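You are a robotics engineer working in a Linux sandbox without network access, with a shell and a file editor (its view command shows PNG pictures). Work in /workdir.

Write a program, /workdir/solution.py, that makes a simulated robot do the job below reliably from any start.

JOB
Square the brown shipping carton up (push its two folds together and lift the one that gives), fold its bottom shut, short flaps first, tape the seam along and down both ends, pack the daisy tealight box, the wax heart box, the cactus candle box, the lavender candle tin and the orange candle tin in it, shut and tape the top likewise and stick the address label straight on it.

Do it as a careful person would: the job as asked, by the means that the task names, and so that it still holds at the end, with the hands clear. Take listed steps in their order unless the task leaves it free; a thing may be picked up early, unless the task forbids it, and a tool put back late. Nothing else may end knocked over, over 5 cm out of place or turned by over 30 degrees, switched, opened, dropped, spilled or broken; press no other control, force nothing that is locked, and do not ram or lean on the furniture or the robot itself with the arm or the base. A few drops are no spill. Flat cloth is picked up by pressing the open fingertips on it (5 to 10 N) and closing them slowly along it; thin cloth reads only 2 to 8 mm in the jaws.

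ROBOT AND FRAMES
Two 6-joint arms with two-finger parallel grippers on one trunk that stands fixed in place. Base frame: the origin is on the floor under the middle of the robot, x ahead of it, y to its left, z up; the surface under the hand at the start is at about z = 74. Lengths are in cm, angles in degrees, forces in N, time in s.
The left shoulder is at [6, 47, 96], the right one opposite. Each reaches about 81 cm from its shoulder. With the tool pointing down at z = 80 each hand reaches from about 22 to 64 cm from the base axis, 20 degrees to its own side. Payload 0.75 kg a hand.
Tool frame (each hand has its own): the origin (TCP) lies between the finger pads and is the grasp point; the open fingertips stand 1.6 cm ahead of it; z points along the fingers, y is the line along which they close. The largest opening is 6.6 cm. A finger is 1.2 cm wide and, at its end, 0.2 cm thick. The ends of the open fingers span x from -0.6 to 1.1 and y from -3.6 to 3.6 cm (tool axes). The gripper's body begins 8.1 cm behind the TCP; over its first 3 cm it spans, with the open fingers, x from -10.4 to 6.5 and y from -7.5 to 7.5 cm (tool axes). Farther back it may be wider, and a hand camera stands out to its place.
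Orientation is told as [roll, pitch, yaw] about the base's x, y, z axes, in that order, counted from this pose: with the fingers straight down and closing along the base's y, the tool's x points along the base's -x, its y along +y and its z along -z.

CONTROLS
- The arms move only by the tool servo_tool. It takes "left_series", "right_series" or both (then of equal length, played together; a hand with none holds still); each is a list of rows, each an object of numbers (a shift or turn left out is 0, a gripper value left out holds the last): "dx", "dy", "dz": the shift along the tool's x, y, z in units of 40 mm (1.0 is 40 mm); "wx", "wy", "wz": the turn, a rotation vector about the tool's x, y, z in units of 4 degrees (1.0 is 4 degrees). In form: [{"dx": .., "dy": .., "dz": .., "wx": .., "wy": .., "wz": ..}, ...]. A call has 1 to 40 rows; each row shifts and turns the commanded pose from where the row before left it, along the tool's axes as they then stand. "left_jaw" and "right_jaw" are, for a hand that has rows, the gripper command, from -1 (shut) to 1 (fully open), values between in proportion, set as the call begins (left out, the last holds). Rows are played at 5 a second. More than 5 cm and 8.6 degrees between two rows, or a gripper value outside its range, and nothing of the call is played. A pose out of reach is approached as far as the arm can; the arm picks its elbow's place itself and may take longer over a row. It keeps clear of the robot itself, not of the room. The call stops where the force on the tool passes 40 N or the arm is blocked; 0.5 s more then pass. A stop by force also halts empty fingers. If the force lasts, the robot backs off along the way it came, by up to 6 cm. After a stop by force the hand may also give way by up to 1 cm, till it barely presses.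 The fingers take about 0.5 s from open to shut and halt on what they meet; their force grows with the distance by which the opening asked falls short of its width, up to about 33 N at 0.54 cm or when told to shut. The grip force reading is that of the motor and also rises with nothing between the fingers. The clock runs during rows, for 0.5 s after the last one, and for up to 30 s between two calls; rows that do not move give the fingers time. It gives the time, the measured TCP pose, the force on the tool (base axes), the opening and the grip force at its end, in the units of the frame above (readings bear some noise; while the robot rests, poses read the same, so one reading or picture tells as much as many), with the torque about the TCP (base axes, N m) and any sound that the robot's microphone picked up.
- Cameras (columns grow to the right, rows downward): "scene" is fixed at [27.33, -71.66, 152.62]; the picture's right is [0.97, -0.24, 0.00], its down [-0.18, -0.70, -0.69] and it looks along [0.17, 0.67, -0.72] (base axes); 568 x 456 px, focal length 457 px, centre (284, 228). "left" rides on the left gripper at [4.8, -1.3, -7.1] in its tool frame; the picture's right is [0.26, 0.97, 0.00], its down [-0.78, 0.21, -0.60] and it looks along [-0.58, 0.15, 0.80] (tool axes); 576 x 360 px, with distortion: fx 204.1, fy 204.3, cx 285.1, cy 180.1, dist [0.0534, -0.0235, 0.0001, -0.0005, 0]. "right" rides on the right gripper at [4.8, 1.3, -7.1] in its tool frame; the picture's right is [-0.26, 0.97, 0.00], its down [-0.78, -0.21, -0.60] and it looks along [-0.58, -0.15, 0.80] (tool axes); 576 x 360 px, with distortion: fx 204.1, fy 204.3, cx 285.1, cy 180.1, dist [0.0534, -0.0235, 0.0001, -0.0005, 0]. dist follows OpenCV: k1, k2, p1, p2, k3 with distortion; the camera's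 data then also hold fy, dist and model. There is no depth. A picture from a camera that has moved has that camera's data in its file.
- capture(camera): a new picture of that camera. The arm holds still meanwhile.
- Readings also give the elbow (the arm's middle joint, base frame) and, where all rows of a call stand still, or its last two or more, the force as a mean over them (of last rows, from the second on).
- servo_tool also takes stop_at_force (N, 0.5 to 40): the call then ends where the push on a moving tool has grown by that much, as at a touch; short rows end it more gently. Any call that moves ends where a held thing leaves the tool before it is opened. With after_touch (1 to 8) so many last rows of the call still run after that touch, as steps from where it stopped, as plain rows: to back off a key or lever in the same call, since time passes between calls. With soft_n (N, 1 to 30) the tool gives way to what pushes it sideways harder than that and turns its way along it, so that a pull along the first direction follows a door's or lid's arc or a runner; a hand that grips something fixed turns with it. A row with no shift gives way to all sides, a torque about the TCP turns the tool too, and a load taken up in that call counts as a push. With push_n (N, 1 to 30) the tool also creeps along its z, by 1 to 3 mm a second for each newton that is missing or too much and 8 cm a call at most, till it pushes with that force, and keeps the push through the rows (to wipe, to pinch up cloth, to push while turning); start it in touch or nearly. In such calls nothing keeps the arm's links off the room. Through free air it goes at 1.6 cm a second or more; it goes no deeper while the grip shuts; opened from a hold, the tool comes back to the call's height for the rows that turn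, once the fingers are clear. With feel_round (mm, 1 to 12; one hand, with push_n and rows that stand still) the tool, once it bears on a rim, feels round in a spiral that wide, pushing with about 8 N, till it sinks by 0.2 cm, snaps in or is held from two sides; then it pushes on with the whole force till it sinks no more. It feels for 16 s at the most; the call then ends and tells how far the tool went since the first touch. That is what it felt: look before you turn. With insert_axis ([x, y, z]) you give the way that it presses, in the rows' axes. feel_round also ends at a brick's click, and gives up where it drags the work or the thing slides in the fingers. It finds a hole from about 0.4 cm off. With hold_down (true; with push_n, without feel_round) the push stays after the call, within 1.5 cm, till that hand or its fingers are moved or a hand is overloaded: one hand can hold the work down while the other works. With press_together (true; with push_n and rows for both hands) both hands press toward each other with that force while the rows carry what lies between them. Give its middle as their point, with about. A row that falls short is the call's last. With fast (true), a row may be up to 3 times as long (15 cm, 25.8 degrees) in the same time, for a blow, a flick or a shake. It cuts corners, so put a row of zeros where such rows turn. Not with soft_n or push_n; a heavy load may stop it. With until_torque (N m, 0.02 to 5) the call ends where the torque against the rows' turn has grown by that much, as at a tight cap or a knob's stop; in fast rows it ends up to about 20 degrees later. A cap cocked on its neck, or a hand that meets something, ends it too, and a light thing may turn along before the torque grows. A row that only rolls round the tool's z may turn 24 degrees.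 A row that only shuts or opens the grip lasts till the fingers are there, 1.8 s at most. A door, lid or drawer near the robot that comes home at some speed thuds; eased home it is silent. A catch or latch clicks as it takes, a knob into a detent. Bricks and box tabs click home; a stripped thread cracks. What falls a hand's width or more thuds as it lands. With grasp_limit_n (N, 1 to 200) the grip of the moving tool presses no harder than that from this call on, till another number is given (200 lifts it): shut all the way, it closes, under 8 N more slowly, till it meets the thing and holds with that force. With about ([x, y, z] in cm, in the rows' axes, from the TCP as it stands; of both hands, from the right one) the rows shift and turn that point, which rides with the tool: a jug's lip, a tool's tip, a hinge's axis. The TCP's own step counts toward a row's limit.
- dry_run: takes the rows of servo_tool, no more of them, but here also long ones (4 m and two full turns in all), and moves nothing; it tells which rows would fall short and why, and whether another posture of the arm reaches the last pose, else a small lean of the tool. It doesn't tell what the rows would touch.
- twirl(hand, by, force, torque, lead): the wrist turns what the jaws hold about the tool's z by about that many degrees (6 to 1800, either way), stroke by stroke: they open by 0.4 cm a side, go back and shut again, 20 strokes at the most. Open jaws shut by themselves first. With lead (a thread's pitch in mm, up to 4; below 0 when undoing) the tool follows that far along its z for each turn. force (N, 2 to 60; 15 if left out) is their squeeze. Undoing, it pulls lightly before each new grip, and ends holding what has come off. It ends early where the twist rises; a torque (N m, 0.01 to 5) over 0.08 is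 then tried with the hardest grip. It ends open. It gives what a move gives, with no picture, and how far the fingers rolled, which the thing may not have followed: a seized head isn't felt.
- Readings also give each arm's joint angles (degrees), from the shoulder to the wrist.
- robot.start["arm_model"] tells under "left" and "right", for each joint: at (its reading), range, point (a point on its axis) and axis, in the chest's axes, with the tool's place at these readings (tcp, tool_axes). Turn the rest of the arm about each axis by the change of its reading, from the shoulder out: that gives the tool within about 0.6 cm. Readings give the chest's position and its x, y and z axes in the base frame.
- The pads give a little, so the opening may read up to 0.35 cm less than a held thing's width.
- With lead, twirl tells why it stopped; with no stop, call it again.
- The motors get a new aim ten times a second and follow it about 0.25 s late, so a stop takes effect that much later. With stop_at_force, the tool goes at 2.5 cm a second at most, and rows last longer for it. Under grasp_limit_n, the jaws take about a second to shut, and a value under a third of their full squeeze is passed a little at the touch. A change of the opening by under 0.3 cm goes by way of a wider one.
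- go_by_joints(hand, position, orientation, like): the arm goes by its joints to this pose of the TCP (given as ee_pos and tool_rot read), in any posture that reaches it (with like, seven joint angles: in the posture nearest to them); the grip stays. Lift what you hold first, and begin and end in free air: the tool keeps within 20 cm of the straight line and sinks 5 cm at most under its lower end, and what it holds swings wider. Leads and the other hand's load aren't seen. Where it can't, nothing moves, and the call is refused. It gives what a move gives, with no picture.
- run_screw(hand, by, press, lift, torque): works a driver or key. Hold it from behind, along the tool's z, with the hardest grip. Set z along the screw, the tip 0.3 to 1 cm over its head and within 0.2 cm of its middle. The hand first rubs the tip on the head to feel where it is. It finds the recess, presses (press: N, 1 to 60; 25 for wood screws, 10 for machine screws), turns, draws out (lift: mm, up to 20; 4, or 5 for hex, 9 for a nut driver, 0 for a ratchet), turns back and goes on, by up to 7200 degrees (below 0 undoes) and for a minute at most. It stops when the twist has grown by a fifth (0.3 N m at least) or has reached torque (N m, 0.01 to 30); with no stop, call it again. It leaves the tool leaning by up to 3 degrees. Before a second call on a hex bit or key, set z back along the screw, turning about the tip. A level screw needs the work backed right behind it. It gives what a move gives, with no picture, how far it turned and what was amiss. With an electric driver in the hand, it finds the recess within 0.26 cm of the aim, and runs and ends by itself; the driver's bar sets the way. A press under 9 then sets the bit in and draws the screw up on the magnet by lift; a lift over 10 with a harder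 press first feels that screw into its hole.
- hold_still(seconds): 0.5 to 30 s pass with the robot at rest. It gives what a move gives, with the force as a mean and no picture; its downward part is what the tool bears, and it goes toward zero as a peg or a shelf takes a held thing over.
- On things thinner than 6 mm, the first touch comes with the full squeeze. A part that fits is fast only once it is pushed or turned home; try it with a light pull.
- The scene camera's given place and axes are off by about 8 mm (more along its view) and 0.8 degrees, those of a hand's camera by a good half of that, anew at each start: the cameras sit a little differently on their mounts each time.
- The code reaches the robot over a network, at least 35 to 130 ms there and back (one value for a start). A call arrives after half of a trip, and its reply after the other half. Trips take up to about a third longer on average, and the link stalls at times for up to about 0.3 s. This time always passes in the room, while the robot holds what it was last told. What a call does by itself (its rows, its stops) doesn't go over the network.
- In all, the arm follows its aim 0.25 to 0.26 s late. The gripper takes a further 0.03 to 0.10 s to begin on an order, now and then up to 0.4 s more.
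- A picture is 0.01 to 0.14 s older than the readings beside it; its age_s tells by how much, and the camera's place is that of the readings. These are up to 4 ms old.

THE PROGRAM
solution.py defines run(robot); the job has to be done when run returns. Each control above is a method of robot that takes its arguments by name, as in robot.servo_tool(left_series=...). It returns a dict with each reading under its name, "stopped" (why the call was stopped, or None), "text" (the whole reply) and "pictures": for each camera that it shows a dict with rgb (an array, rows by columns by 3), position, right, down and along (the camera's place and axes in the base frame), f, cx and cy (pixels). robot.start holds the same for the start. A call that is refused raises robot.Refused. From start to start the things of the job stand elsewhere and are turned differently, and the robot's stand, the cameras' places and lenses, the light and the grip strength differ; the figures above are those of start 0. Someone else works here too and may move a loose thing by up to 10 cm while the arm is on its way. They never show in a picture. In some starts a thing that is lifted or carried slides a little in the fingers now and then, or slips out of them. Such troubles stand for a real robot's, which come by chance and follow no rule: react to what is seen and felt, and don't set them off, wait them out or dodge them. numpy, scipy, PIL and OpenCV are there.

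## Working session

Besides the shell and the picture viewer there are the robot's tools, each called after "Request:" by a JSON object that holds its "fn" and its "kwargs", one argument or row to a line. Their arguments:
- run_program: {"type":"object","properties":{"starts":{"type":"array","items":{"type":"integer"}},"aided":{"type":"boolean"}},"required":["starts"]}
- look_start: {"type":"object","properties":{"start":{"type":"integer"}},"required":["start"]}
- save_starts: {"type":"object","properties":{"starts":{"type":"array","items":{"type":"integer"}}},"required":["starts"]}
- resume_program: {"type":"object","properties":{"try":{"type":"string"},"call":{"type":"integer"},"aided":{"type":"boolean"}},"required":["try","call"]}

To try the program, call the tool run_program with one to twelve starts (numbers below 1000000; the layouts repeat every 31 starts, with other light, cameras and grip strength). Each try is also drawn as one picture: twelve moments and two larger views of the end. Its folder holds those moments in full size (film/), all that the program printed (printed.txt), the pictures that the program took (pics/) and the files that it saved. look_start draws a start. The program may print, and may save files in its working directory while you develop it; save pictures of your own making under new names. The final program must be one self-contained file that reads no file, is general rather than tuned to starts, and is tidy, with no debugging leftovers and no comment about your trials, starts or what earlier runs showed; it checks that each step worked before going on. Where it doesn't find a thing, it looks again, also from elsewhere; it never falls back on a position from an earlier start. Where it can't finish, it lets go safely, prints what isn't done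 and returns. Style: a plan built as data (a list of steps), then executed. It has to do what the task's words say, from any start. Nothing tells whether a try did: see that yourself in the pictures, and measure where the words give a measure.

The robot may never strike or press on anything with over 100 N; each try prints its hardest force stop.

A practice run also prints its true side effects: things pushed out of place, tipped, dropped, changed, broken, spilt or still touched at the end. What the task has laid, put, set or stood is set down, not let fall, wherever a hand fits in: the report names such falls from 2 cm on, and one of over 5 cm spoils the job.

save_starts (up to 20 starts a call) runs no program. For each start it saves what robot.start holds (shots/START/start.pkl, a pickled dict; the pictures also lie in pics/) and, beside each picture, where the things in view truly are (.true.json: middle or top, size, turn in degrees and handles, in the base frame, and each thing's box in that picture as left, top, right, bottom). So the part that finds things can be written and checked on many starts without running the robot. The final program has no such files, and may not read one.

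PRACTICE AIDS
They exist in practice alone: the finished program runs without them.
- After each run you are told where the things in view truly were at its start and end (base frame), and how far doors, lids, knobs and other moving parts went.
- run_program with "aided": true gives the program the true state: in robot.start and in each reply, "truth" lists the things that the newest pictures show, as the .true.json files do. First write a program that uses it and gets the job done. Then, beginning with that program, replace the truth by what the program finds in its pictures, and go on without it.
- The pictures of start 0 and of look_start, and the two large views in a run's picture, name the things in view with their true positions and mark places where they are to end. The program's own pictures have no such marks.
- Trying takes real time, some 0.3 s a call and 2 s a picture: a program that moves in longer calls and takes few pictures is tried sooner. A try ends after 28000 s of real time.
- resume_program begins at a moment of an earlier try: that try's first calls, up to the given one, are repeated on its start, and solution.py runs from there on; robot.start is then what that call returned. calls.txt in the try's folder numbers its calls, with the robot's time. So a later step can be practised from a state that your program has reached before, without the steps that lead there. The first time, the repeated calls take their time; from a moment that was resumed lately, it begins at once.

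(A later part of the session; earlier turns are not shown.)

```bash
cd /workdir && dev/tr 100 2>&1 | cut -c1-260 | head -100
```

```text
#### runs/100_start143
  [467 t=943.2 step 17:] #545 !!TROUBLE the orange candle tin is not to be seen pack/find d=[0.1 -0 -0] dyaw=-1 tilt 90 rW 88 B:?,90,?,? T:0,0,-47,-50
  [467 t=943.2 step 17:] #596 !!TROUBLE the orange candle tin is not to be seen take_stock/survey_table/find d=[0.1 -0.1 -0] dyaw=-1 tilt 90 rW 88 B:?,90,?,? T:0,0,-47,-50
  [467 t=943.2 step 17:] #635 !!TROUBLE the orange candle tin is not to be seen pack/find d=[0.1 -0 -0] dyaw=-1 tilt 90 rW 88 B:?,90,?,? T:0,0,-47,-50
  [467 t=943.2 step 17:] #686 !!TROUBLE the orange candle tin is not to be seen take_stock/survey_table/find d=[0.1 -0.1 -0] dyaw=-1 tilt 90 rW 88 B:?,90,?,? T:0,0,-47,-50
  [467 t=943.2 step 17:] #725 !!TROUBLE the orange candle tin is not to be seen pack/find d=[0.1 0 -0] dyaw=-1 tilt 90 rW 88 B:?,90,?,? T:0,0,-47,-50
FAILED pack the orange candle tin
wall 1510 cpu 80
#### runs/100_start153
FINISHED
wall 1721 cpu 71
#### runs/100_start154
  [134 t=302.4 step 8:] #159 !!TROUBLE the tape does not take on the end wall tape_seam d=[-0.2 0.2 0] dyaw=1 tilt 90 lW 88 rW 88 B:90,93,53,54 T:?,?,?,-0
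  [134 t=302.4 step 8:] #163 !!TROUBLE a move ended early: stopped in row 20 (right hand): the held thing left the tool; the commanded pose is now the measured one let_go/put_back/travel/play d=[-0.2 0.2 0] dyaw=1 tilt 90 lW 88 rW 88 
  [205 t=419.6 step 8:] #206 !!TROUBLE the right arm does not reach [71.3 -60.2 86.2] (joints [-19 72 11 27 103 78]) tape_seam/take_gun/hover_over/travel/joints_for d=[0.2 0.5 0] dyaw=-1 tilt 90 lW 88 rW 88 B:91,93,90,90 T:?,?,6,-4
  [244 t=477.9 step 8:] #245 !!TROUBLE the right arm does not reach [71.4 -60.2 86.2] (joints [-19 72 11 27 103 78]) tape_seam/take_gun/hover_over/travel/joints_for d=[0.3 0.5 0] dyaw=-1 tilt 90 lW 88 rW 88 B:92,93,90,90 T:?,?,6,-4
FAILED tape the bottom
wall 751 cpu 34
#### runs/100_start155
  [360 t=772.1 step 15:] #386 !!TROUBLE a move ended early: stopped in row 6 (right hand): the held thing left the tool; the commanded pose is now the measured one pack/pick_up/move/stroke/play d=[0.1 -0.2 -0] dyaw=0 tilt 90 lW 88 B:90
  [559 t=1149.9 step 21:]  TEXT 596 ['heard: snap, rip']
FINISHED
wall 1725 cpu 73
#### runs/100_start156
FINISHED
wall 1554 cpu 73
#### runs/100_start157
  [535 t=1072.6 step 21:]  TEXT 574 ['heard: snap, rip']
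FINISHED
wall 1679 cpu 68
#### runs/100_start158
  [612 t=1254.5 step 24:] #622 !!TROUBLE a move ended early: stopped in row 2 (left hand) take_label/set_jaws/play d=[-0.2 0 -0] dyaw=0 tilt 90 lW 90 B:?,?,?,? T:90,90,90,90
  [612 t=1254.5 step 24:] #672 !!TROUBLE the label feeder is not to be seen take_stock/survey_table/find d=[-0.2 0 -0] dyaw=-1 tilt 90 rW 90 B:?,?,?,? T:?,90,90,90
  [612 t=1254.5 step 24:] #710 !!TROUBLE the label feeder is not to be seen take_label/find d=[-0.2 0 -0] dyaw=-1 tilt 90 rW 90 B:?,?,?,? T:?,90,90,90
  [612 t=1254.5 step 24:] #758 !!TROUBLE the label feeder is not to be seen take_stock/survey_table/find d=[-0.2 0.1 -0] dyaw=-1 tilt 90 rW 90 B:?,?,?,? T:?,90,90,90
  [612 t=1254.5 step 24:] #796 !!TROUBLE the label feeder is not to be seen take_label/find d=[-0.2 0.1 -0] dyaw=-1 tilt 90 lW 90 rW 90 B:?,?,?,? T:90,90,90,90
  [612 t=1254.5 step 24:] #844 !!TROUBLE the label feeder is not to be seen take_stock/survey_table/find d=[-0.2 0.2 -0] dyaw=-1 tilt 90 lW 90 rW 90 B:?,?,?,? T:?,90,90,90
FAILED take the address label
wall 1825 cpu 108
#### runs/100_start159
FINISHED
wall 1620 cpu 73
#### runs/100_start160
  [564 t=1117.7 step 21:]  TEXT 604 ['heard: snap, rip']
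  [564 t=1117.7 step 21:]  TEXT 606 ['heard: snap, rip']
FINISHED
wall 1555 cpu 71
#### runs/100_start161
  [129 t=312.3 step 8:] #137 !!TROUBLE a move ended early: stopped in row 11 (right hand): the held thing left the tool; the commanded pose is now the measured one tape_seam/take_gun/move/stroke/play d=[-0.6 0.5 0] dyaw=0 tilt 90 rW 8
  [178 t=401.4 step 8:] #186 !!TROUBLE a move ended early: stopped in row 11 (right hand): the held thing left the tool; the commanded pose is now the measured one tape_seam/take_gun/move/stroke/play d=[-0.1 0.2 0] dyaw=-1 tilt 90 lW 
  [642 t=1309.2 step 21:]  TEXT 682 ['heard: snap, rip, snap, rip']
FINISHED
wall 1772 cpu 85
#### runs/100_start173
  [555 t=1073.2 step 21:]  TEXT 574 ['heard: rip, snap, rip']
  [555 t=1073.2 step 21:]  TEXT 596 ['heard: snap, rip, snap, rip']
FINISHED
wall 1540 cpu 77
#### runs/100_start176
  [50 t=128.2 step 2:] #58 !!TROUBLE the lavender candle tin has been moved make_room/shift_good/pick_up/confirm d=[-0.4 0.1 0] dyaw=0 tilt 0 lW 2 B:0,?,0,0 T:0,?,0,?
  [525 t=1078.7 step 17:] #537 !!TROUBLE a move ended early: stopped in row 6 (left hand): the held thing left the tool; the commanded pose is now the measured one pack/hand_over/shift_good/pick_up/move/stroke/play d=[-0.3 0.2 -0] dyaw=
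  [727 t=1478.4 step 25:] #738 !!TROUBLE the label is not to be seen in the hand lay_label/label_in_hand d=[-0.4 0.4 -0] dyaw=0 tilt 90 lW 90 rW 90 B:?,?,?,? T:90,90,90,90
  [759 t=1526.5 step 25:] #770 !!TROUBLE the label is not to be seen in the hand lay_label/label_in_hand d=[-0.3 0.4 -0] dyaw=0 tilt 90 lW 90 rW 90 B:?,?,?,? T:90,90,90,90
  [792 t=1575.3 step 25:] #803 !!TROUBLE the label is not to be seen in the hand lay_label/label_in_hand d=[-0.3 0.3 -0] dyaw=0 tilt 90 lW 90 rW 90 B:?,?,?,? T:90,90,90,90
FAILED lay the address label on the carton
wall 1786 cpu 92
```

```bash
cd /workdir && wc -l src/*.py && cat src/f_job.py
```

```text
   152 src/a_geometry.py
   132 src/b_arm.py
   277 src/c_motion.py
   190 src/d_things.py
   267 src/e_vision.py
   207 src/f_job.py
   433 src/g_carton.py
   284 src/h_tape.py
   358 src/i_goods.py
   148 src/j_plan.py
  2448 total
# ---------------------------------------------------------------------------------------------------------------------
# What the robot knows of the job, and how it keeps that up to date
# ---------------------------------------------------------------------------------------------------------------------

FREE_DEPTH = 39.0  # of the table, in front of the leaflet and the supplies
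REST_POSTURES = lattice(range(0, 81, 10), (-28,), (112,), (0,), (70,), (0,))


class Job:
    def __init__(self, robot):
        self.body = Body(robot)
        self.left, self.right = self.body.arms
        self.scene = Eye("scene")
        self.eyes = {arm: Eye(arm.name, arm) for arm in self.body.arms}
        self.lookout = vec(*robot.start["pictures"]["scene"]["position"])
        self.edge = find_front_edge(View(self.scene, robot.start["pictures"]["scene"], robot.start))
        self.left_edge = 50.0
        self.carton = None
        self.gun, self.feeder, self.label, self.goods = tape_gun(), label_feeder(), address_label(), goods()
        self.wanted = [self.feeder, *self.goods]  # the things that are still to be fetched
        self.held = {}   # for each hand, the thing that it holds
        self.homes = {}  # for each thing that has been picked up, the tool's way down to where it was
        self.gun_home = None  # where the tape gun lay at first
        self.unexplored = []  # where the things that have not been found yet may stand
        self.calibrated = False

    def obstacles(self, *without):
        leaflet = Pose((self.edge + FREE_DEPTH, -17, TABLE), turn(Y, 30)) @ Pose((10, 0, 20))
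        fixtures = [TABLE_TOP, PLATFORM, *PEDESTALS, Block(leaflet, (10, 28, 22)),
                    Block(Pose((self.edge + FREE_DEPTH + 14, -85, TABLE)), (15, 21, 22)),
                    Block(Pose((50, -95, TABLE)), (30, 22, 6)), *self.unexplored]
        without = (None, *without, *self.held.values())
        things = [thing for thing in (self.carton, *self.standing()) if thing not in without]
        return [block for block in fixtures if block not in without] + [b for thing in things for b in thing.blocks()]

    def table_spots(self):
        return lattice(self.edge + np.arange(1, FREE_DEPTH + 14, 1.4), np.arange(-70, self.left_edge, 1.4), (TABLE,))

    def look(self, *arms, scene=True):
        eyes = [self.scene] * scene + [self.eyes[arm] for arm in arms]
        return [View(eye, self.body.robot.capture(camera=eye.name)["pictures"][eye.name], self.body.reading)
                for eye in eyes]

    def shadow(self, arm, q, target):
        """For a stack of joint angles, how much around a target the arm hides from the scene camera."""
        centres, radii = arm.hull(q, arm.hand_balls(WIDE))
        rays = unit(target + lattice(*[(-12, 0, 12)] * 2, (-4, 8)) - self.lookout)
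        offsets = centres - self.lookout
        aside = (offsets ** 2).sum(-1, keepdims=True) - (offsets @ rays.T) ** 2
        return (aside < (radii[:, None] + 1) ** 2).any(1).mean(1)

    def rest(self, *arms):
        """Fold arms away, out of the scene camera's sight of the work."""
        for arm in arms:
            cost = self.shadow(arm, REST_POSTURES, vec(self.edge + 18, -12, TABLE + 4)) + REST_POSTURES[:, 0] / 1000
            if np.abs(REST_POSTURES[cost.argmin()] - arm.q).max() > 5:
                self.body.travel(arm, REST_POSTURES[cost.argmin()], self.obstacles())

    def outlooks(self, arm, target, distance):
        """Joint angles, and tool attitudes, from which the hand's camera sees a target past its fingers."""
        attitudes = ATTITUDES[ATTITUDES[:, 2, 2] < -0.45][::3]
        q, stretch = arm.solve(target - attitudes @ vec(0.28 * (10 - distance), 0, distance), attitudes)
        kept = np.flatnonzero(arm.comfort(q, stretch) > 1)
        if len(kept):
            kept = kept[self.body.clearance(arm, q[kept], self.obstacles(), WIDE) > 4]
        return q[kept], attitudes[kept]

    def face(self, arm, target, distance=20, swerve=0, side=Z):
        """Turn a hand's camera on a target: from a side of it, and about swerve degrees off the present direction."""
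        for farther in (0, 6, 14, 25):
            q, attitudes = self.outlooks(arm, target, distance + farther)
            if len(q):
                cost = (np.abs(angle_between(attitudes, arm.pose.R) - swerve) / 200 + attitudes[..., 2] @ side
                        + np.abs(q - arm.q).max(1) / 600 + self.shadow(arm, q, target))
                self.body.travel(arm, q[cost.argmin()], self.obstacles())
                if arm.opening != WIDE and not len(arm.load):
                    self.body.set_jaws(arm, WIDE)
                return

    def standing(self):
        return [thing for thing in (self.gun, self.feeder, *self.goods) if thing.pose]

    def screened(self, views, thing):
        """The views, knowing that the other things may hide this one."""
        screens = [block for other in (self.carton, *self.standing()) if other is not thing for block in other.blocks()]
        return [view.past(screens) for view in views]

    def is_gone(self, thing, views):
        """Whether one of the views shows that a thing is not where it is thought to be."""
        blocks, paint = thing.parts[0]
        return any(view.votes(paint, thing.pose(core_of(blocks))).mean() < -0.6 for view in self.screened(views, thing))

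    def confirm(self, thing, arm):
        """A last look with a hand that is about to take a thing."""
        if self.is_gone(thing, self.look(arm, scene=False)):
            raise Trouble(f"the {thing.name} has been moved")

    def find(self, thing, views):
        """Bring the pose of a thing up to date; where the views do not show it, look again from elsewhere."""
        def look_at(point):
            arm = self.left if point[1] > -5 and thing is not self.gun else self.right
            self.face(arm, point, swerve=50)
            return self.screened(self.look(arm), thing)

        spots = self.table_spots() + thing.height * Z
        spots = spots[gap_to(self.obstacles(TABLE_TOP, thing, *self.unexplored), spots[:, None], 0) > 0.5]
        if thing is not self.gun:
            spots = spots[spots[:, 1] > self.gun.pose.p[1]]  # beyond the gun lie the supplies, in like colours
        spots[self.carton.surrounds(spots)] += FLOOR * Z
        near = spots[np.linalg.norm(spots - thing.pose.p, axis=1) < 14] if thing.pose else spots
        sweep = [thing.pose.p] if thing.pose else []
        sweep += [vec(self.edge + ahead, y, TABLE) for y in ((-55, -30) if thing is self.gun else (15, -10))
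                  for ahead in (12, 30)]
        for target in (None, *sweep):
            views, options = (self.screened(views, thing), near) if target is None else (look_at(target), spots)
            likeliest = search(views, thing.parts, options, thing.yaws)
            if pose := fit_thing(views, thing, likeliest) or find_thing(look_at(likeliest.p), thing, options):
                thing.pose = pose
                return
        raise Trouble(f"the {thing.name} is not to be seen")

    def survey_carton(self, swerve=0, outward=0.0):
        """Step back from the carton and measure it with all cameras: from above, or from out beyond its ends."""
        for change in (swerve, 50, 50):
            for arm in self.body.arms:
                pose = self.carton.pose
                self.face(arm, pose(-4 * arm.sign, 0, 0), 26, change, Z - outward * arm.sign * pose.R[:, 0])
            views = self.look(*self.body.arms)
            if carton := find_carton(views, self.carton):
                self.carton = carton
                return views
        raise Trouble("the carton is not to be seen in the shape that it should have")

    def confirm_carton(self):
        """A last look, past the hands that are about to touch it, to see that the carton is still in its place."""
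        views, expected = self.look(*self.body.arms), self.carton.pose
        carton = find_carton(views, self.carton)
        if not carton:
            matched, carton = fit_carton(views, self.carton, 0)
            if matched < 0.2:
                raise Trouble("the carton is not to be seen")
        if np.linalg.norm(carton.pose.p - expected.p) > 1.2 or angle_between(carton.pose.R, expected.R) > 5:
            self.carton = carton
            raise Trouble("the carton has been moved")


def spot_flat_carton(job):
    """Find the flat carton, its bottom flaps toward the robot, with the scene camera."""
    flat = Carton(Pose(R=turn(X, -90)), skew=88)
    views = job.look()
    spots = job.table_spots()[::2] + (flat.resting().pose.p[2] - TABLE) * Z
    rough = search(views, [(flat.blocks(), CARD_BROWN)], spots, range(48, 133, 6))
    job.carton, matched = calibrate([job.scene], views, flat.at(rough @ flat.pose))
    if matched < 0.6:
        raise Trouble("the flat carton is not to be seen")
    return views


def learn_arms(job):
    """Picture the flat carton from many sides with each hand, and learn from that where hands and cameras truly are."""
    job.rest(job.right, job.left)
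    views, seen_at = spot_flat_carton(job), job.carton.pose
    job.unexplored = [Block(level(*seen_at(side * 57, 0, 0)[:2], TABLE, seen_at.yaw), (40, 60, 7.6)) for side in SIDES]
    for arm in job.body.arms:
        options = [job.outlooks(arm, seen_at(along, 0, 0), distance) for along in (-8, 8) for distance in (15, 24)]
        q, attitudes = (np.concatenate(column) for column in zip(*options))
        chosen = [np.abs(q[:, 5]).argmin()]
        while len(chosen) < 7:
            chosen.append(np.min([angle_between(attitudes, attitudes[index]) + 0.3 * np.abs(q - q[index])[:, :5].sum(1)
                                  for index in chosen], 0).argmax())
        while chosen:
            chosen.sort(key=lambda index: np.abs(q[index] - arm.q).max())
            job.body.travel(arm, q[chosen.pop(0)], job.obstacles(), WIDE)
            views += job.look(arm, scene=False)
        job.rest(arm)
    spot_flat_carton(job)
    if np.linalg.norm(job.carton.pose(12, 0, 0) - seen_at(12, 0, 0)) > 0.6:
        raise Trouble("the carton has been moved")
    job.carton, matched = calibrate([job.scene, *job.eyes.values()], views, job.carton)
    job.edge = find_front_edge(views[0])
    for arm in job.body.arms:
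        job.body.anchor(arm)
    log('   cal', round(matched, 2), job.edge, *(np.r_[a.zero_error, a.base_error].round(1) for a in job.body.arms))
    if matched < 0.75:
        raise Trouble("the pictures of the carton do not agree")
    job.calibrated = True


def survey_table(job):
    """Find the tape gun, the label feeder and the goods."""
    if job.right not in job.held:
        job.face(job.right, vec(job.edge + 20, -52, TABLE))
        job.find(job.gun, job.look(job.right))
    job.rest(job.right)
    views = job.look()
    for ahead in (14, 30) if job.wanted else ():
        job.face(job.left, vec(job.edge + ahead, 14, TABLE), 22, swerve=40)
        views += job.look(job.left, scene=False)
    if job.unexplored:
        job.left_edge = find_table_edge(views, Y, np.arange(50, 10, -0.25), job.edge + np.arange(2, 45))
        log('   left edge', job.left_edge)
    for thing in job.wanted:
        if thing not in job.held.values():
            job.find(thing, views)
    job.unexplored = []
```

```bash
cd /workdir && cat src/i_goods.py
```

```text
# ---------------------------------------------------------------------------------------------------------------------
# Packing and labelling
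# ---------------------------------------------------------------------------------------------------------------------

ANY_LEAN = (0, 10, -10, 20, -20, 30, 40)


@dataclass
class Berth:
    """A good's place in the carton, and how the hand gets there between the walls."""
    landing: tuple  # x and y at which it comes down past the goods that are in already
    resting: tuple  # x and y at which it is set down
    home: tuple     # x and y to which it is then pushed
    heading: float  # toward which the fingers lean, from the carton's x
    leans: tuple    # of the fingers: the first for setting it down, any of them for picking it up


def hover_over(job, arm, thing, hover, opening):
    """Bring a hand to a pose near a thing, and measure the thing afresh from there."""
    job.body.travel(arm, hover, job.obstacles(), opening)
    views, expected = job.look(arm, scene=False), marks_on(thing.blocks())
    if not job.is_gone(thing, views):
        thing.pose = find_thing(job.screened(views, thing), thing, around(thing.pose.p, 3.6)) or thing.pose
        if cdist(marks_on(thing.blocks()), expected).min(1).max() < 1.6:
            return
    raise Trouble(f"the {thing.name} has been moved")


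def release(job, arm, *way_out, opening=WIDE, speed=8):
    job.body.set_jaws(arm, opening, 0.6)
    del job.held[arm]
    arm.load = arm.load[:0]
    job.body.move(arm, *way_out, speed=speed)
    job.body.anchor(arm)


def leaning(headings, lean):
    """Attitudes with level jaws and the fingers leaning toward the headings."""
    return turn(Z, headings) @ turn(Y, -lean) @ POINTING_DOWN


def grasp_place(good, middles, attitudes):
    return middles + good.height / 2 * Z - attitudes @ vec(0.45, 0, 0.6)


def grasp_headings(good, yaw):
    return yaw + np.arange(0, 360, max(good.yaws.stop, 15))


def grasp_ease(job, arm, good, middles, attitudes):
    """How easily a hand comes down on a good, for stacks of places of the good and attitudes of the hand."""
    places, obstacles = grasp_place(good, middles, attitudes), job.obstacles(good, TABLE_TOP)
    ease, q = job.body.ease(arm, places, attitudes, obstacles, WIDE)
    for height in (4.5, 9):
        fit = ease > TIGHT
        higher = job.body.ease(arm, places[fit] + height * Z, attitudes[fit], obstacles, WIDE)[0]
        ease[fit] = np.minimum(ease[fit], higher)
    return np.minimum(ease, AMPLE) - np.abs(q[:, 5]) / 600


def best_grasp(job, arm, good, leans):
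    """The ease, lean and attitude of the best grasp on a good where it stands."""
    options = [(lean, axes) for lean in leans for axes in leaning(grasp_headings(good, good.pose.yaw), lean)]
    leans, attitudes = map(np.array, zip(*options))
    ease = grasp_ease(job, arm, good, good.pose.p, attitudes)
    best = (ease - np.abs(leans) / 80).argmax()
    return ease[best], leans[best], attitudes[best]


def pick_up(job, arm, good, leans):
    """Take a good off the table; returns the lean at which it is held."""
    body = job.body
    ease, lean, axes = best_grasp(job, arm, good, leans)
    log('   grasp', arm.name, good.name[:6], good.pose.p[:2].round(), round(ease, 1), lean)
    if ease < TIGHT:
        raise Trouble(f"there is no room to take the {good.name}")
    hover_over(job, arm, good, Pose(grasp_place(good, good.pose.p, axes) + 9 * Z, axes), WIDE)
    axes = min(leaning(grasp_headings(good, good.pose.yaw), lean), key=lambda option: angle_between(option, arm.pose.R))
    pose = Pose(grasp_place(good, good.pose.p, axes), axes)
    body.settle(arm, pose.shifted((good.height / 2 + 2) * Z), speed=8)
    job.confirm(good, arm)
    body.move(arm, pose, speed=2.5)
    dbg(job, ('good', good, arm, 'down', lean), False)
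    if body.lag(arm)[2] > 0.8:
        raise Trouble(f"a finger has come down on the {good.name}")
    body.set_jaws(arm, 0, 0.6)
    if body.width(arm) < 3.5:
        body.set_jaws(arm, WIDE)
        raise Trouble(f"the hand has missed the {good.name}")
    job.held[arm], job.homes[good], arm.opening = good, [pose.shifted(7 * Z), pose], body.width(arm)
    corners = pose.local(marks_on(good.blocks())[::5])
    arm.load = np.c_[corners, np.full(len(corners), 0.3)]
    body.move(arm, pose.shifted(7 * Z), speed=8)
    body.anchor(arm)
    return lean


def shift_good(job, arm, good, merit):
    """Move a good to the best of the free spots on the table; merit rates stacks of middles and yaws like an ease."""
    body = job.body
    job.rest(body.other(arm))
    lean = best_grasp(job, arm, good, ANY_LEAN)[1]
    spots = lattice(np.arange(job.edge + 5, 62, 1.5), np.arange(job.left_edge - 5, -8, -1.5), (good.pose.p[2],))
    spots = spots[gap_to(job.obstacles(good, TABLE_TOP), spots[:, None], 0) > 3]
    middles, yaws = np.repeat(spots, 24, 0), np.tile(np.arange(0, 360, 15), len(spots))
    outline = marks_on(good.bulk)[::3] @ np.swapaxes(turn(Z, yaws), 1, 2)
    room = gap_to(job.obstacles(good, TABLE_TOP), middles[:, None] + outline, 0.5)
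    ease = np.minimum(room, grasp_ease(job, arm, good, middles, leaning(yaws, lean)))
    middles, yaws, ease = (values[ease >= min(ease.max(), 0.2)] for values in (middles, yaws, ease))
    worth = merit(middles, yaws)
    best = (np.minimum(ease, worth) + 0.1 * (ease + worth)).argmax()
    log('   spot', middles[best], yaws[best], ease[best].round(1), worth[best].round(1))
    axes = leaning(yaws[best], pick_up(job, arm, good, (lean,)))
    pose = Pose(grasp_place(good, middles[best], axes), axes)
    body.travel(arm, pose.shifted(6 * Z), job.obstacles(good))
    body.move(arm, pose.shifted(1.5 * Z), pose, speed=4)
    good.pose = level(*middles[best], yaws[best])
    release(job, arm, pose.shifted(9 * Z))


def draw_out(job, good):
    """With the left hand's fingertips on its top, draw a good out of a corner that is too tight to grasp it in."""
    body, left, start = job.body, job.left, good.pose.p
    middles = around(start, 12, 1.5)
    middles = middles[(middles[:, 0] > job.edge + 5) & (middles[:, 1] < job.left_edge - 5)]
    outline, obstacles = marks_on(good.blocks()), job.obstacles(good, TABLE_TOP)
    room = np.min([gap_to(obstacles, outline + share * (middles - start)[:, None], 0) + 1 - share
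                   for share in np.linspace(0.2, 1, 5)], 0)
    ease = np.max([grasp_ease(job, left, good, middles, leaning(np.full(len(middles), heading), 0))
                   for heading in grasp_headings(good, good.pose.yaw)], 0)
    way = middles[(np.minimum(room, ease) - np.linalg.norm(middles - start, axis=1) / 15).argmax()] - start
    log('   draw out', start[:2], way[:2], np.minimum(room, ease).max().round(1))
    top = start + good.height * Z
    body.move(left, *prepare_drag(job, left, (top, top + way), 4), speed=3)
    body.anchor(left)
    good.pose = good.pose.shifted(way)
    job.face(left, good.pose.p)
    job.find(good, job.look(left))
    job.rest(left)


def hand_over(job, good, leans):
    """With the left hand, move a good to where the right hand can take it."""
    def taking(middles, yaws):
        return np.max([grasp_ease(job, job.right, good, middles, leaning(yaws + swing, max(leans)))
                       for swing in range(0, 360, max(good.yaws.stop, 45))], 0)

    job.rest(job.right)
    if best_grasp(job, job.left, good, ANY_LEAN)[0] < 0:
        draw_out(job, good)
    shift_good(job, job.left, good, taking)
    job.rest(job.left)


def make_room(job):
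    """Move aside the goods that stand where the left hand will push the flat carton, or where the carton will stand."""
    zones = [Block(place_for(job, *place), (END + 2, HALF_WIDTH + 2.5, 9)) for place in (WORKING_PLACE, PACKING_PLACE)]
    zones.append(Block(place_for(job, *PACKING_PLACE), (END + 7, HALF_WIDTH + 9, 9)))
    if job.carton.flat:
        zones += best_squaring(job).room
    for good in sorted(job.goods, key=lambda good: -good.pose.p[1]):
        def aside(middles, yaws):
            outline = middles[:, None] + marks_on(good.bulk)[::3] @ np.swapaxes(turn(Z, yaws), 1, 2)
            room = np.minimum(gap_to(zones, outline, 0), gap_to(job.obstacles(good, TABLE_TOP), outline, 1.5))
            return np.minimum(room, AMPLE) - np.abs(job.left_edge - 10 - middles[:, 1]) / 20

        if gap_to(zones, marks_on(good.blocks()), 0) < 0:
            job.rest(job.left, job.right)
            ease, arm = max(((best_grasp(job, arm, good, ANY_LEAN)[0], arm) for arm in job.body.arms),
                            key=lambda option: min(option[0], 0.5))
            if ease > 0:
                shift_good(job, arm, good, aside)


def lower_in(job, good, berth, lean):
    """Lower the good in the right hand, which holds it at a lean, into the carton until it bears on something."""
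    body, right, pose = job.body, job.right, job.carton.pose
    axes = leaning(pose.yaw + berth.heading, berth.leans[0])
    middle = TABLE + FLOOR + good.height

    def over(spot, height):
        height += 2.5 * sin(abs(lean - berth.leans[0]))
        return Pose(grasp_place(good, vec(*pose(*spot, 0)[:2], middle + height), axes), axes)

    entry = (0, 0.7 * berth.landing[1])
    body.travel(right, over(entry, 13), job.obstacles(good))
    job.confirm_carton()
    body.move(right, over(entry, 6.5), speed=8)
    body.settle(right, over(berth.landing, 4.8), 0.25)
    for spot, height in ((berth.landing, 3), (berth.resting, 2.8), (berth.resting, 1.3), (berth.resting, 0)):
        body.move(right, over(spot, height), speed=3)
        if body.lag(right)[2] > 0.8:
            break
    dbg(job, ('good', good, right, f'in {height}', 0))
    good.pose = level(*pose(*spot, 0)[:2], middle, pose.yaw + berth.heading)
    release(job, right, over(spot, height + 2.5), over(entry, 6.5), over(entry, 15),
            opening=min(body.width(right) + 1, WIDE))


def push_home(job, good, berth):
    """If a good in the carton is off its place, push it there with the shut fingers; tells whether it was pushed.

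    The fingers rise on the way, which takes weight off the good, so that it does not drag the carton along.
    """
    body, right, pose = job.body, job.right, job.carton.pose
    outline = marks_on(good.blocks()) - good.pose.p
    room = vec(HALF_LENGTH, HALF_WIDTH) - (outline @ pose.R).max(0)[:2] - 0.3
    way = (pose(*np.clip(berth.home, -room, room), 0) - good.pose.p) * (1, 1, 0)
    if np.linalg.norm(way) < 1.6:
        return False
    back = -unit(way)
    rear = vec(*good.pose.p[:2], TABLE + FLOOR) + (outline @ back).max() * back
    points = [rear + 1.2 * back + height * Z for height in (17, 10, 4, 0.5)] + [rear + way + 1.8 * Z]
    options = ATTITUDES[(ATTITUDES[:, 2, 2] < -0.7) & (ATTITUDES[..., 2] @ back < 0.1)]
    cost = angle_between(options, leaning(pose.yaw + berth.heading, berth.leans[0])) / 100
    obstacles = job.obstacles(TABLE_TOP, job.carton, good) + job.carton.blocks()[:8]
    attitudes, ease = choose_attitudes(right, [Stage(touching(point, back, options), options, obstacles, cost)
                                               for point in points], SHUT)
    log('   push', good.name[:6], pose.local(good.pose.p)[:2], (way @ pose.R)[:2], round(ease, 1))
    if ease < TIGHT or not job.carton.surrounds(points[0]):
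        return False
    high, *descent, above, behind, home = (touch(point, back, axes).pose for point, axes in zip(points, attitudes))
    body.travel(right, high, job.obstacles(), SHUT)
    body.move(right, *descent, speed=8)
    body.settle(right, above, 0.3, speed=8)
    body.move(right, behind, home, above)
    body.move(right, *descent, high, speed=8)
    body.anchor(right)
    good.pose = good.pose.shifted(way)
    return True


def pack(job, index, berth):
    good = job.goods[index]
    if not job.carton.surrounds(good.pose.p):
        job.rest(job.left)
        if best_grasp(job, job.right, good, berth.leans)[0] < 0.5:
            hand_over(job, good, berth.leans)
        lower_in(job, good, berth, pick_up(job, job.right, good, berth.leans))
    for attempt in range(3):
        if not push_home(job, good, berth) and attempt:
            break
        job.find(good, job.survey_carton())
        log('   packed at', job.carton.pose.local(good.pose.p))
        dbg(job, ('good', good, job.right, 'truly', 0), False)
        if not job.carton.surrounds(good.pose.p):
            raise Trouble(f"the {good.name} is not in the carton")
    good.pose = None
    job.wanted.remove(good)


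PINCH = Pose((0.25, 0, FINGERTIP), np.c_[Z, X, Y])  # the label's axes at the fingertips, in the tool frame
PINCH_TO_MIDDLE, LABEL_DROOP = 3.9, 12
LABEL_END = vec(-4, 4.1, TOP)  # where the label's far end goes on the carton


def take_label(job):
    """Pinch the label's free end with the left hand and draw it off the feeder, unless an earlier try has done so."""
    body, left, feeder, label = job.body, job.left, job.feeder, job.label
    job.rest(job.right)
    job.face(left, feeder.pose.p, 12)
    views = job.look(left)
    if left in job.held and not find_thing(views, feeder, around(feeder.pose.p, 6)):
        return
    job.find(feeder, views)
    left.load = left.load[:0]
    swings, pitches = lattice((0, 6, -6, 12, -12, 18, -18), (35, 27, 20)).T
    options = feeder.pose.R @ turn(Z, swings) @ turn(Y, pitches) @ PINCH.R.T
    ease = np.min([left.comfort(*left.solve(feeder.pose(spot), options)) for spot in ((-5, 0, 1), (-10, 0, 10))], 0)
    axes = options[(np.minimum(ease, 1) - np.abs(swings) / 30 + pitches / 40).argmax()]

    def pinch(x, z):
        return fingertip_at(feeder.pose(x - PINCH_TO_MIDDLE, 0, z), axes)

    body.travel(left, pinch(-3.6, 0.6), job.obstacles(), 3)
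    body.settle(left, pinch(-2.8, 0.2))
    job.confirm(feeder, left)
    body.move(left, pinch(0, -0.1), speed=3)
    body.set_jaws(left, 0, 0.8)
    body.move(left, pinch(-1.1, 1), pinch(-3.1, 4), pinch(-5.1, 9), speed=3)
    body.anchor(left)
    left.load = np.array([(0, 0, 5, 4), (0, 0, 9, 4)])
    dbg(job, 'label up')
    job.held[left], job.homes[label], job.wanted = label, [pinch(-5.1, 9), pinch(0, 0.5)], []


def label_in_hand(job):
    """Picture the label over the carton; returns the change of the tool's pose that makes up for how it is pinched."""
    pinch = job.body.tool(job.left) @ PINCH
    askew = level(0, 0, 0, job.feeder.pose.yaw - (job.homes[job.label][-1] @ PINCH).yaw)

    def model(x):
        pose = pinch @ nudged(askew, x) @ Pose(R=turn(Y, LABEL_DROOP + x[3])) @ Pose(PINCH_TO_MIDDLE * X)
        return [(placed(blocks, pose), paint) for blocks, paint in job.label.parts]

    views = []
    for swerve in (0, 40, 40, 40):
        job.face(job.right, pinch(PINCH_TO_MIDDLE, 0, 0), 14, swerve)
        views += job.look(job.right, scene=not views)
        x, doubt, matched = refine(views, model, (0.7, 0.7, 10, 8), (3, 2, 1.2, 0.7, 0.5))
        log('   label in hand', x, doubt, round(matched, 2))
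        if swerve and matched > 0.35 and doubt[2] < 1.5:
            return PINCH @ (PINCH @ nudged(askew, x)).inverse()
    raise Trouble("the label is not to be seen in the hand")


def dab(job, x, height=0.0, force=0.0):
    """The waypoint at which the right hand's fingertips press on the label, some way from its far end."""
    pose = job.carton.pose
    axes = min((pose.R @ axes_along(0.7 * X - Z, side * Y) for side in SIDES),
               key=lambda option: abs(job.right.solve(pose(LABEL_END), option)[0][5]))
    return touch(pose(LABEL_END + (x, 0, height)), Z, axes, force)


def lay_label(job):
    """Lay the label along the carton beside the seam, far end first; the right hand holds it while the left lets go."""
    body, left, right = job.body, job.left, job.right

    def laying(point, pitch):
        return job.carton.pose @ fingertip_at(point, axes_along(-cos(pitch) * X - sin(pitch) * Z, Z))

    def holding(pitch, angle, height=0.0):
        return laying(LABEL_END + 9.5 * vec(cos(angle), 0, sin(angle)) + height * Z, pitch) @ amends

    body.travel(left, laying(vec(2, 0, TOP + 11), 40), job.obstacles())
    amends = label_in_hand(job)
    pitch = max((40, 35, 30), key=lambda option: min(left.comfort_at(holding(option, option + 15, 3.2)), 0.6))
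    body.settle(left, holding(pitch, pitch + 15, 3.2))
    body.travel(right, dab(job, -7, 4).pose, job.obstacles(), 4.5)
    job.confirm_carton()
    dbg(job, 'label over', False)
    body.move(left, *(holding(pitch, angle) for angle in np.linspace(pitch + 15, 4, 5)), speed=3)
    body.move(right, dab(job, 1.7, 2), dab(job, 1.7), dab(job, 1.7, force=8))
    dbg(job, 'label laid')
    way_out = [left.pose.shifted(job.carton.pose.R @ way) for way in (vec(4, 0, 1.5), vec(12, 0, 6))]
    release(job, left, *way_out, opening=1, speed=2)
    body.move(right, dab(job, 1.7, 2))
    body.anchor(right)


def press_label(job):
    """Press the label on all along, and see that it lies straight and wholly on the carton's top."""
    body, right = job.body, job.right
    body.travel(right, dab(job, 4.4, 2).pose, job.obstacles(), 4.5)
    for x in (4.4, 7.1, 9.8):
        body.move(right, dab(job, x, 1.5), dab(job, x), dab(job, x, force=8))
        body.move(right, dab(job, x, 2))
    body.anchor(right)
    views, pose = job.survey_carton(), job.carton.pose
    spots = pose(lattice(range(-6, 7), range(-4, 5), (TOP,)))
    seen = find_thing(views, replace(job.label, yaws=pose.yaw + np.arange(-18, 19, 6)), spots)
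    log('   label', seen and (pose.local(seen.p), round(wrap(seen.yaw - pose.yaw, 180), 1)))
    dbg(job, ('good', job.label, job.right, 'truly', 0), False)
    on_top = seen and job.carton.surrounds(seen(core_of(job.label.bulk))).all()
    if not on_top or abs(wrap(seen.yaw - pose.yaw, 180)) > 5:
        raise Trouble("the label does not lie straight on the top")
```

```bash
cd /workdir && cat src/j_plan.py
```

```text
# ---------------------------------------------------------------------------------------------------------------------
# The plan
# ---------------------------------------------------------------------------------------------------------------------

@dataclass
class Step:
    what: str
    action: object
    arguments: tuple = ()
    back: int = 0  # how many of the steps before it have to be done again after a trouble
    needed: bool = True  # for the steps after it


def clear_hands(job):
    job.rest(job.left, job.right)


PLAN = [
    Step("calibrate the arms on the flat carton", learn_arms),
    Step("find the things on the table", survey_table),
    Step("make room for the carton", make_room),
    Step("lay the flat carton within reach", slide_flat_carton, back=1),
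    Step("square the carton up", square_up, back=2),
    Step("stand the carton bottom up", stand_bottom_up, back=3),
    Step("fold the bottom's short flaps", fold_short_flaps, (148,)),
    Step("fold the bottom's long flaps", fold_long_flaps),
    Step("tape the bottom", tape_seam, back=1),
    Step("put the tape gun back", return_gun, needed=False),
    Step("check the bottom's tape", check_tape, back=3),
    Step("turn the carton upright", turn_upright),
    Step("open the top wide", open_wide),
    Step("pack the daisy tealight box", pack, (0, Berth((1.5, -2.8), (2.8, -2.8), (9.5, -3), -90, (17,)))),
    Step("pack the wax heart box", pack, (1, Berth((-1.5, -2.8), (-2.8, -2.8), (-9.5, -3), -90, (17,)))),
    Step("pack the cactus candle box", pack, (2, Berth((-1.5, -4.4), (-1.5, -5), (-1.5, -5), -90, (18,)))),
    Step("pack the lavender candle tin", pack, (3, Berth((-1.6, 4.5), (-1.6, 5.1), (-1.6, 5.1), 90, (18,)))),
    Step("pack the orange candle tin", pack, (4, Berth((3.2, 0.6), (1.9, 0.5), (1.6, 0.7), 90, (7, 14)))),
    Step("bring the carton back to its working place", bring_to, (WORKING_PLACE,)),
    Step("fold the top's short flaps", fold_short_flaps, (141,)),
    Step("fold the top's long flaps", fold_long_flaps),
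    Step("tape the top", tape_seam, back=1),
    Step("put the tape gun back", return_gun, needed=False),
    Step("check the top's tape", check_tape, back=3),
    Step("take the address label", take_label),
    Step("lay the address label on the carton", lay_label, back=1),
    Step("press the address label on", press_label),
    Step("take the hands clear", clear_hands),
]


TRIES = 4
ESCAPES = unit(lattice((-1, 0, 1), (-1, 0, 1), (0.3, 1.2, 4)))


def part_hands(job):
    """If the carton is caught between the hands, ease them apart."""
    body = job.body
    if job.carton and not job.held and all(body.clearance(arm, arm.q[None], job.carton.blocks(), arm.opening)[0] < 1
                                           for arm in body.arms):
        apart = 2 * unit((job.left.pose.p - job.right.pose.p) * (1, 1, 0))
        body.together({arm: arm.pose.shifted(-arm.sign * apart) for arm in body.arms}, speed=1.5)


def back_off(job, arm):
    """Take a hand out into free air, each time in the direction that gains the most room."""
    body, obstacles = job.body, job.obstacles()
    for _ in range(5):
        if body.clearance(arm, arm.q[None], obstacles, arm.opening)[0] > 2:
            break
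        q, stretch = arm.solve(arm.pose.p + ESCAPES[:, None] * vec(1.5, 3, 4.5)[:, None], arm.pose.R)
        room = body.clearance(arm, q.reshape(-1, 6), obstacles, arm.opening).reshape(stretch.shape)
        beyond = (stretch > REACH - 0.1) | ((q < JOINT_LOW) | (q > JOINT_HIGH)).any(-1)
        merit = (np.minimum(room, 3) - 20 * beyond).mean(1) + ESCAPES[:, 2]
        body.move(arm, arm.pose.shifted(4.5 * ESCAPES[merit.argmax()]))
    body.anchor(arm)


def let_go(job, arm):
    """Set down what a hand holds, unless it has slipped out. The sticky label is kept."""
    thing = job.held.get(arm, job.label)
    if thing is job.label:
        return
    try:
        if job.body.width(arm) > 1:
            put_back(job, arm)
    finally:
        if job.body.width(arm) <= 1:
            thing.pose = level(*arm.pose.p[:2], TABLE + thing.height, thing.pose.yaw)
            release(job, arm, arm.pose)


def take_stock(job):
    if job.calibrated:
        job.survey_carton()
        survey_table(job)


def attempt(job, what, action, *arguments):
    """Tells whether an action has worked. A ValueError comes from a search that is left without any option."""
    try:
        action(job, *arguments)
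    except (Trouble, job.body.robot.Refused, ValueError) as trouble:
        print(f"Could not {what}: {trouble}.")
        dbg(job, ('trouble', trouble))
        return False
    return True


def recover(job):
    attempt(job, "let go of the carton", part_hands)
    job.carton = job.carton and job.carton.released()
    for action in (back_off, let_go):
        for arm in (job.right, job.left):
            attempt(job, f"free the {arm.name} hand", action, arm)
    attempt(job, "see how things stand", take_stock)


def execute(job, plan):
    """Carry out the steps; returns those that are not done."""
    index, troubles, left_out = 0, [0] * len(plan), []
    index = getattr(job, 'first', 0)  # dev
    while index < len(plan):
        step = plan[index]
        if attempt(job, step.what, step.action, *step.arguments):
            index += 1
            dbg(job, ('mark', index), False)
            continue
        recover(job)
        troubles[index] += 1
        if troubles[index] < TRIES:
            index -= step.back
        elif step.needed:
            break
        else:
            left_out.append(step)
            index += 1
    return left_out + plan[index:]


def run(robot):
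    job = Job(robot)
    undone = execute(job, PLAN)
    if undone:
        for arm in list(job.held):
            attempt(job, f"set the {job.held[arm].name} down", put_back, arm)
        attempt(job, "take the hands clear", clear_hands)
        print("Not done: " + "; ".join(step.what for step in undone) + ".")
    else:
        print("The carton is packed, taped and labelled.")
```

```bash
cd /workdir && dev/sp 100_start143 466 546 | cut -c1-250 | head -60; ls runs/100_start143 | grep -E '^c(4[6-9]|5[0-4])' | tr '\n' ' '
```

```text
#467 truly lavend r 0 in tool [-10.5 -1 29.1] in carton [-1.4 5.7 -2.8] yaw 69 tilt 4 w 6.57 lag [0 0 0.2] 
 state d=[0.1 -0 -0] dyaw=-0 tilt 90 lW 88 rW 88 B:90,?,?,? T:0,-0,-47,-50
== mark 467 t=943.2 cpu=55 next 17: pack the orange candle tin
 spot [34.25 5.75 75.9] 300 1.5 1.5
 grasp left orange [52 29] 1.5 0
 find orange [52 28.7] 0 [0.06 0.05 0] 0.98 1.0
#476 down orange l 0 in tool [0.2 -0 1.4] in carton [45.5 -23.4 -3.3] yaw -10 tilt 0 w 6.6 lag [-0 0.2 -0.2] 
 grasp right orange [34 6] 1.5 14
 find orange [34 5.8] 0 [0.06 0.06 0] 0.84 0.97
#490 down orange r 14 in tool [0.3 -0 1.2] in carton [27.5 -0.6 -3.3] yaw -56 tilt 0 w 6.57 lag [0.2 -0 -0.4] 
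 carton 0 [40.1 -20.9] 104 0 [1 1 -50 -47] 0.08 0.77
#503 in 0 orange r 0 in tool [0.8 0.1 0.6] in carton [1.7 0.2 -1.4] yaw 71 tilt 50 w 5.19 lag [-0 -0.1 0] 
 carton 0 [40.1 -20.9] 104 0 [-1 1 -50 -47] 0.05 0.91
 find orange [39.1 -19.2] 0 [0.12 0.1 0] 0.31 0.78
 find orange [39.2 -19.1] 0 [0.12 0.12 0] 0.33 0.6
 find orange [39.7 -19.2] 0 [0.08 0.12 0] 0.39 0.48
 find orange [39.1 -19.1] 0 [0.14 0.12 0] 0.34 0.65
 find orange [39.9 -19.2] 0 [0.17 0.22 0] 0.49 0.18
 find orange [39.6 -19.1] 0 [0.1 0.15 0] 0.39 0.64
 find orange [39.8 -19.3] 0 [0.18 0.22 0] 0.51 0.27
 find orange [39.6 -18.9] 0 [0.1 0.16 0] 0.38 0.68
 find orange [39.5 -18.7] 0 [0.15 0.2 0] 0.28 0.39
 find orange [39.6 -18.8] 0 [0.1 0.14 0] 0.36 0.46
 find orange [39.6 -19] 0 [0.19 0.28 0] 0.29 0.18
 find orange [39.5 -18.8] 0 [0.11 0.16 0] 0.36 0.46
#545 !!TROUBLE the orange candle tin is not to be seen pack/find d=[0.1 -0 -0] dyaw=-1 tilt 90 rW 88 B:?,90,?,? T:0,-0,-47,-50
 carton 0 [40 -20.9] 104 0 [-0 -0 -50 -48] 0.05 0.94
 find tape g [43.6 -45] -17 [0.06 0.07 0.44] 0.93 1.0
 find label [64.7 16.7] -3 [0.29 0.05 0.88] 0.35 0.78
 find label [61.5 16.9] -4 [0.04 0.04 0.54] 0.77 1.0
 find orange [37.7 -20.9] 0 [0.15 0.24 0] 0.34 0.25
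 find orange [39.4 -18.6] 0 [0.08 0.13 0] 0.36 0.65
 find orange [37.8 -20.1] 0 [0.08 0.14 0] 0.5 0.67
 find orange [39.4 -18.6] 0 [0.08 0.13 0] 0.35 0.65
 find orange [39.8 -19.3] 0 [0.19 0.23 0] 0.54 0.25
 find orange [39.4 -18.6] 0 [0.09 0.11 0] 0.4 0.64
 find orange [37.5 -20.3] 0 [0.14 0.27 0] 0.31 0.29
 find orange [39.3 -18.6] 0 [0.09 0.13 0] 0.41 0.69
 find orange [37.6 -20] 0 [0.1 0.12 0] 0.41 0.65
 find orange [39.4 -18.7] 0 [0.09 0.13 0] 0.34 0.65
 find orange [39.8 -19.4] 0 [0.17 0.23 0] 0.29 0.28
 find orange [39.4 -19.2] 0 [0.13 0.13 0] 0.35 0.7
c465_s.json c465_s.png c466_l.json c466_l.png c467_r.json c467_r.png c471_l.json c471_l.png c475_l.json c475_l.png c485_r.json c485_r.png c489_r.json c489_r.png c494_s.json c494_s.png c495_l.json c495_l.png c496_r.json c496_r.png c503_s.json c503_s.png c509_s.json c509_s.png c510_l.json c510_l.png c511_r.json c511_r.png c513_s.json c513_s.png c514_r.json c514_r.png c516_s.json c516_s.png c517_r.json c517_r.png c519_s.json c519_s.png c520_r.json c520_r.png c522_s.json c522_s.png c523_l.json c523_l.png c525_s.json c525_s.png c526_r.json c526_r.png c528_s.json c528_s.png c529_l.json c529_l.png c531_s.json c531_s.png c532_r.json c532_r.png c534_s.json c534_s.png c535_r.json c535_r.png c537_s.json c537_s.png c538_r.json c538_r.png c540_s.json c540_s.png c541_r.json c541_r.png c543_s.json c543_s.png c544_r.json c544_r.png c545_s.json c545_s.png c548_s.json c548_s.png c549_l.json c549_l.png 
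```

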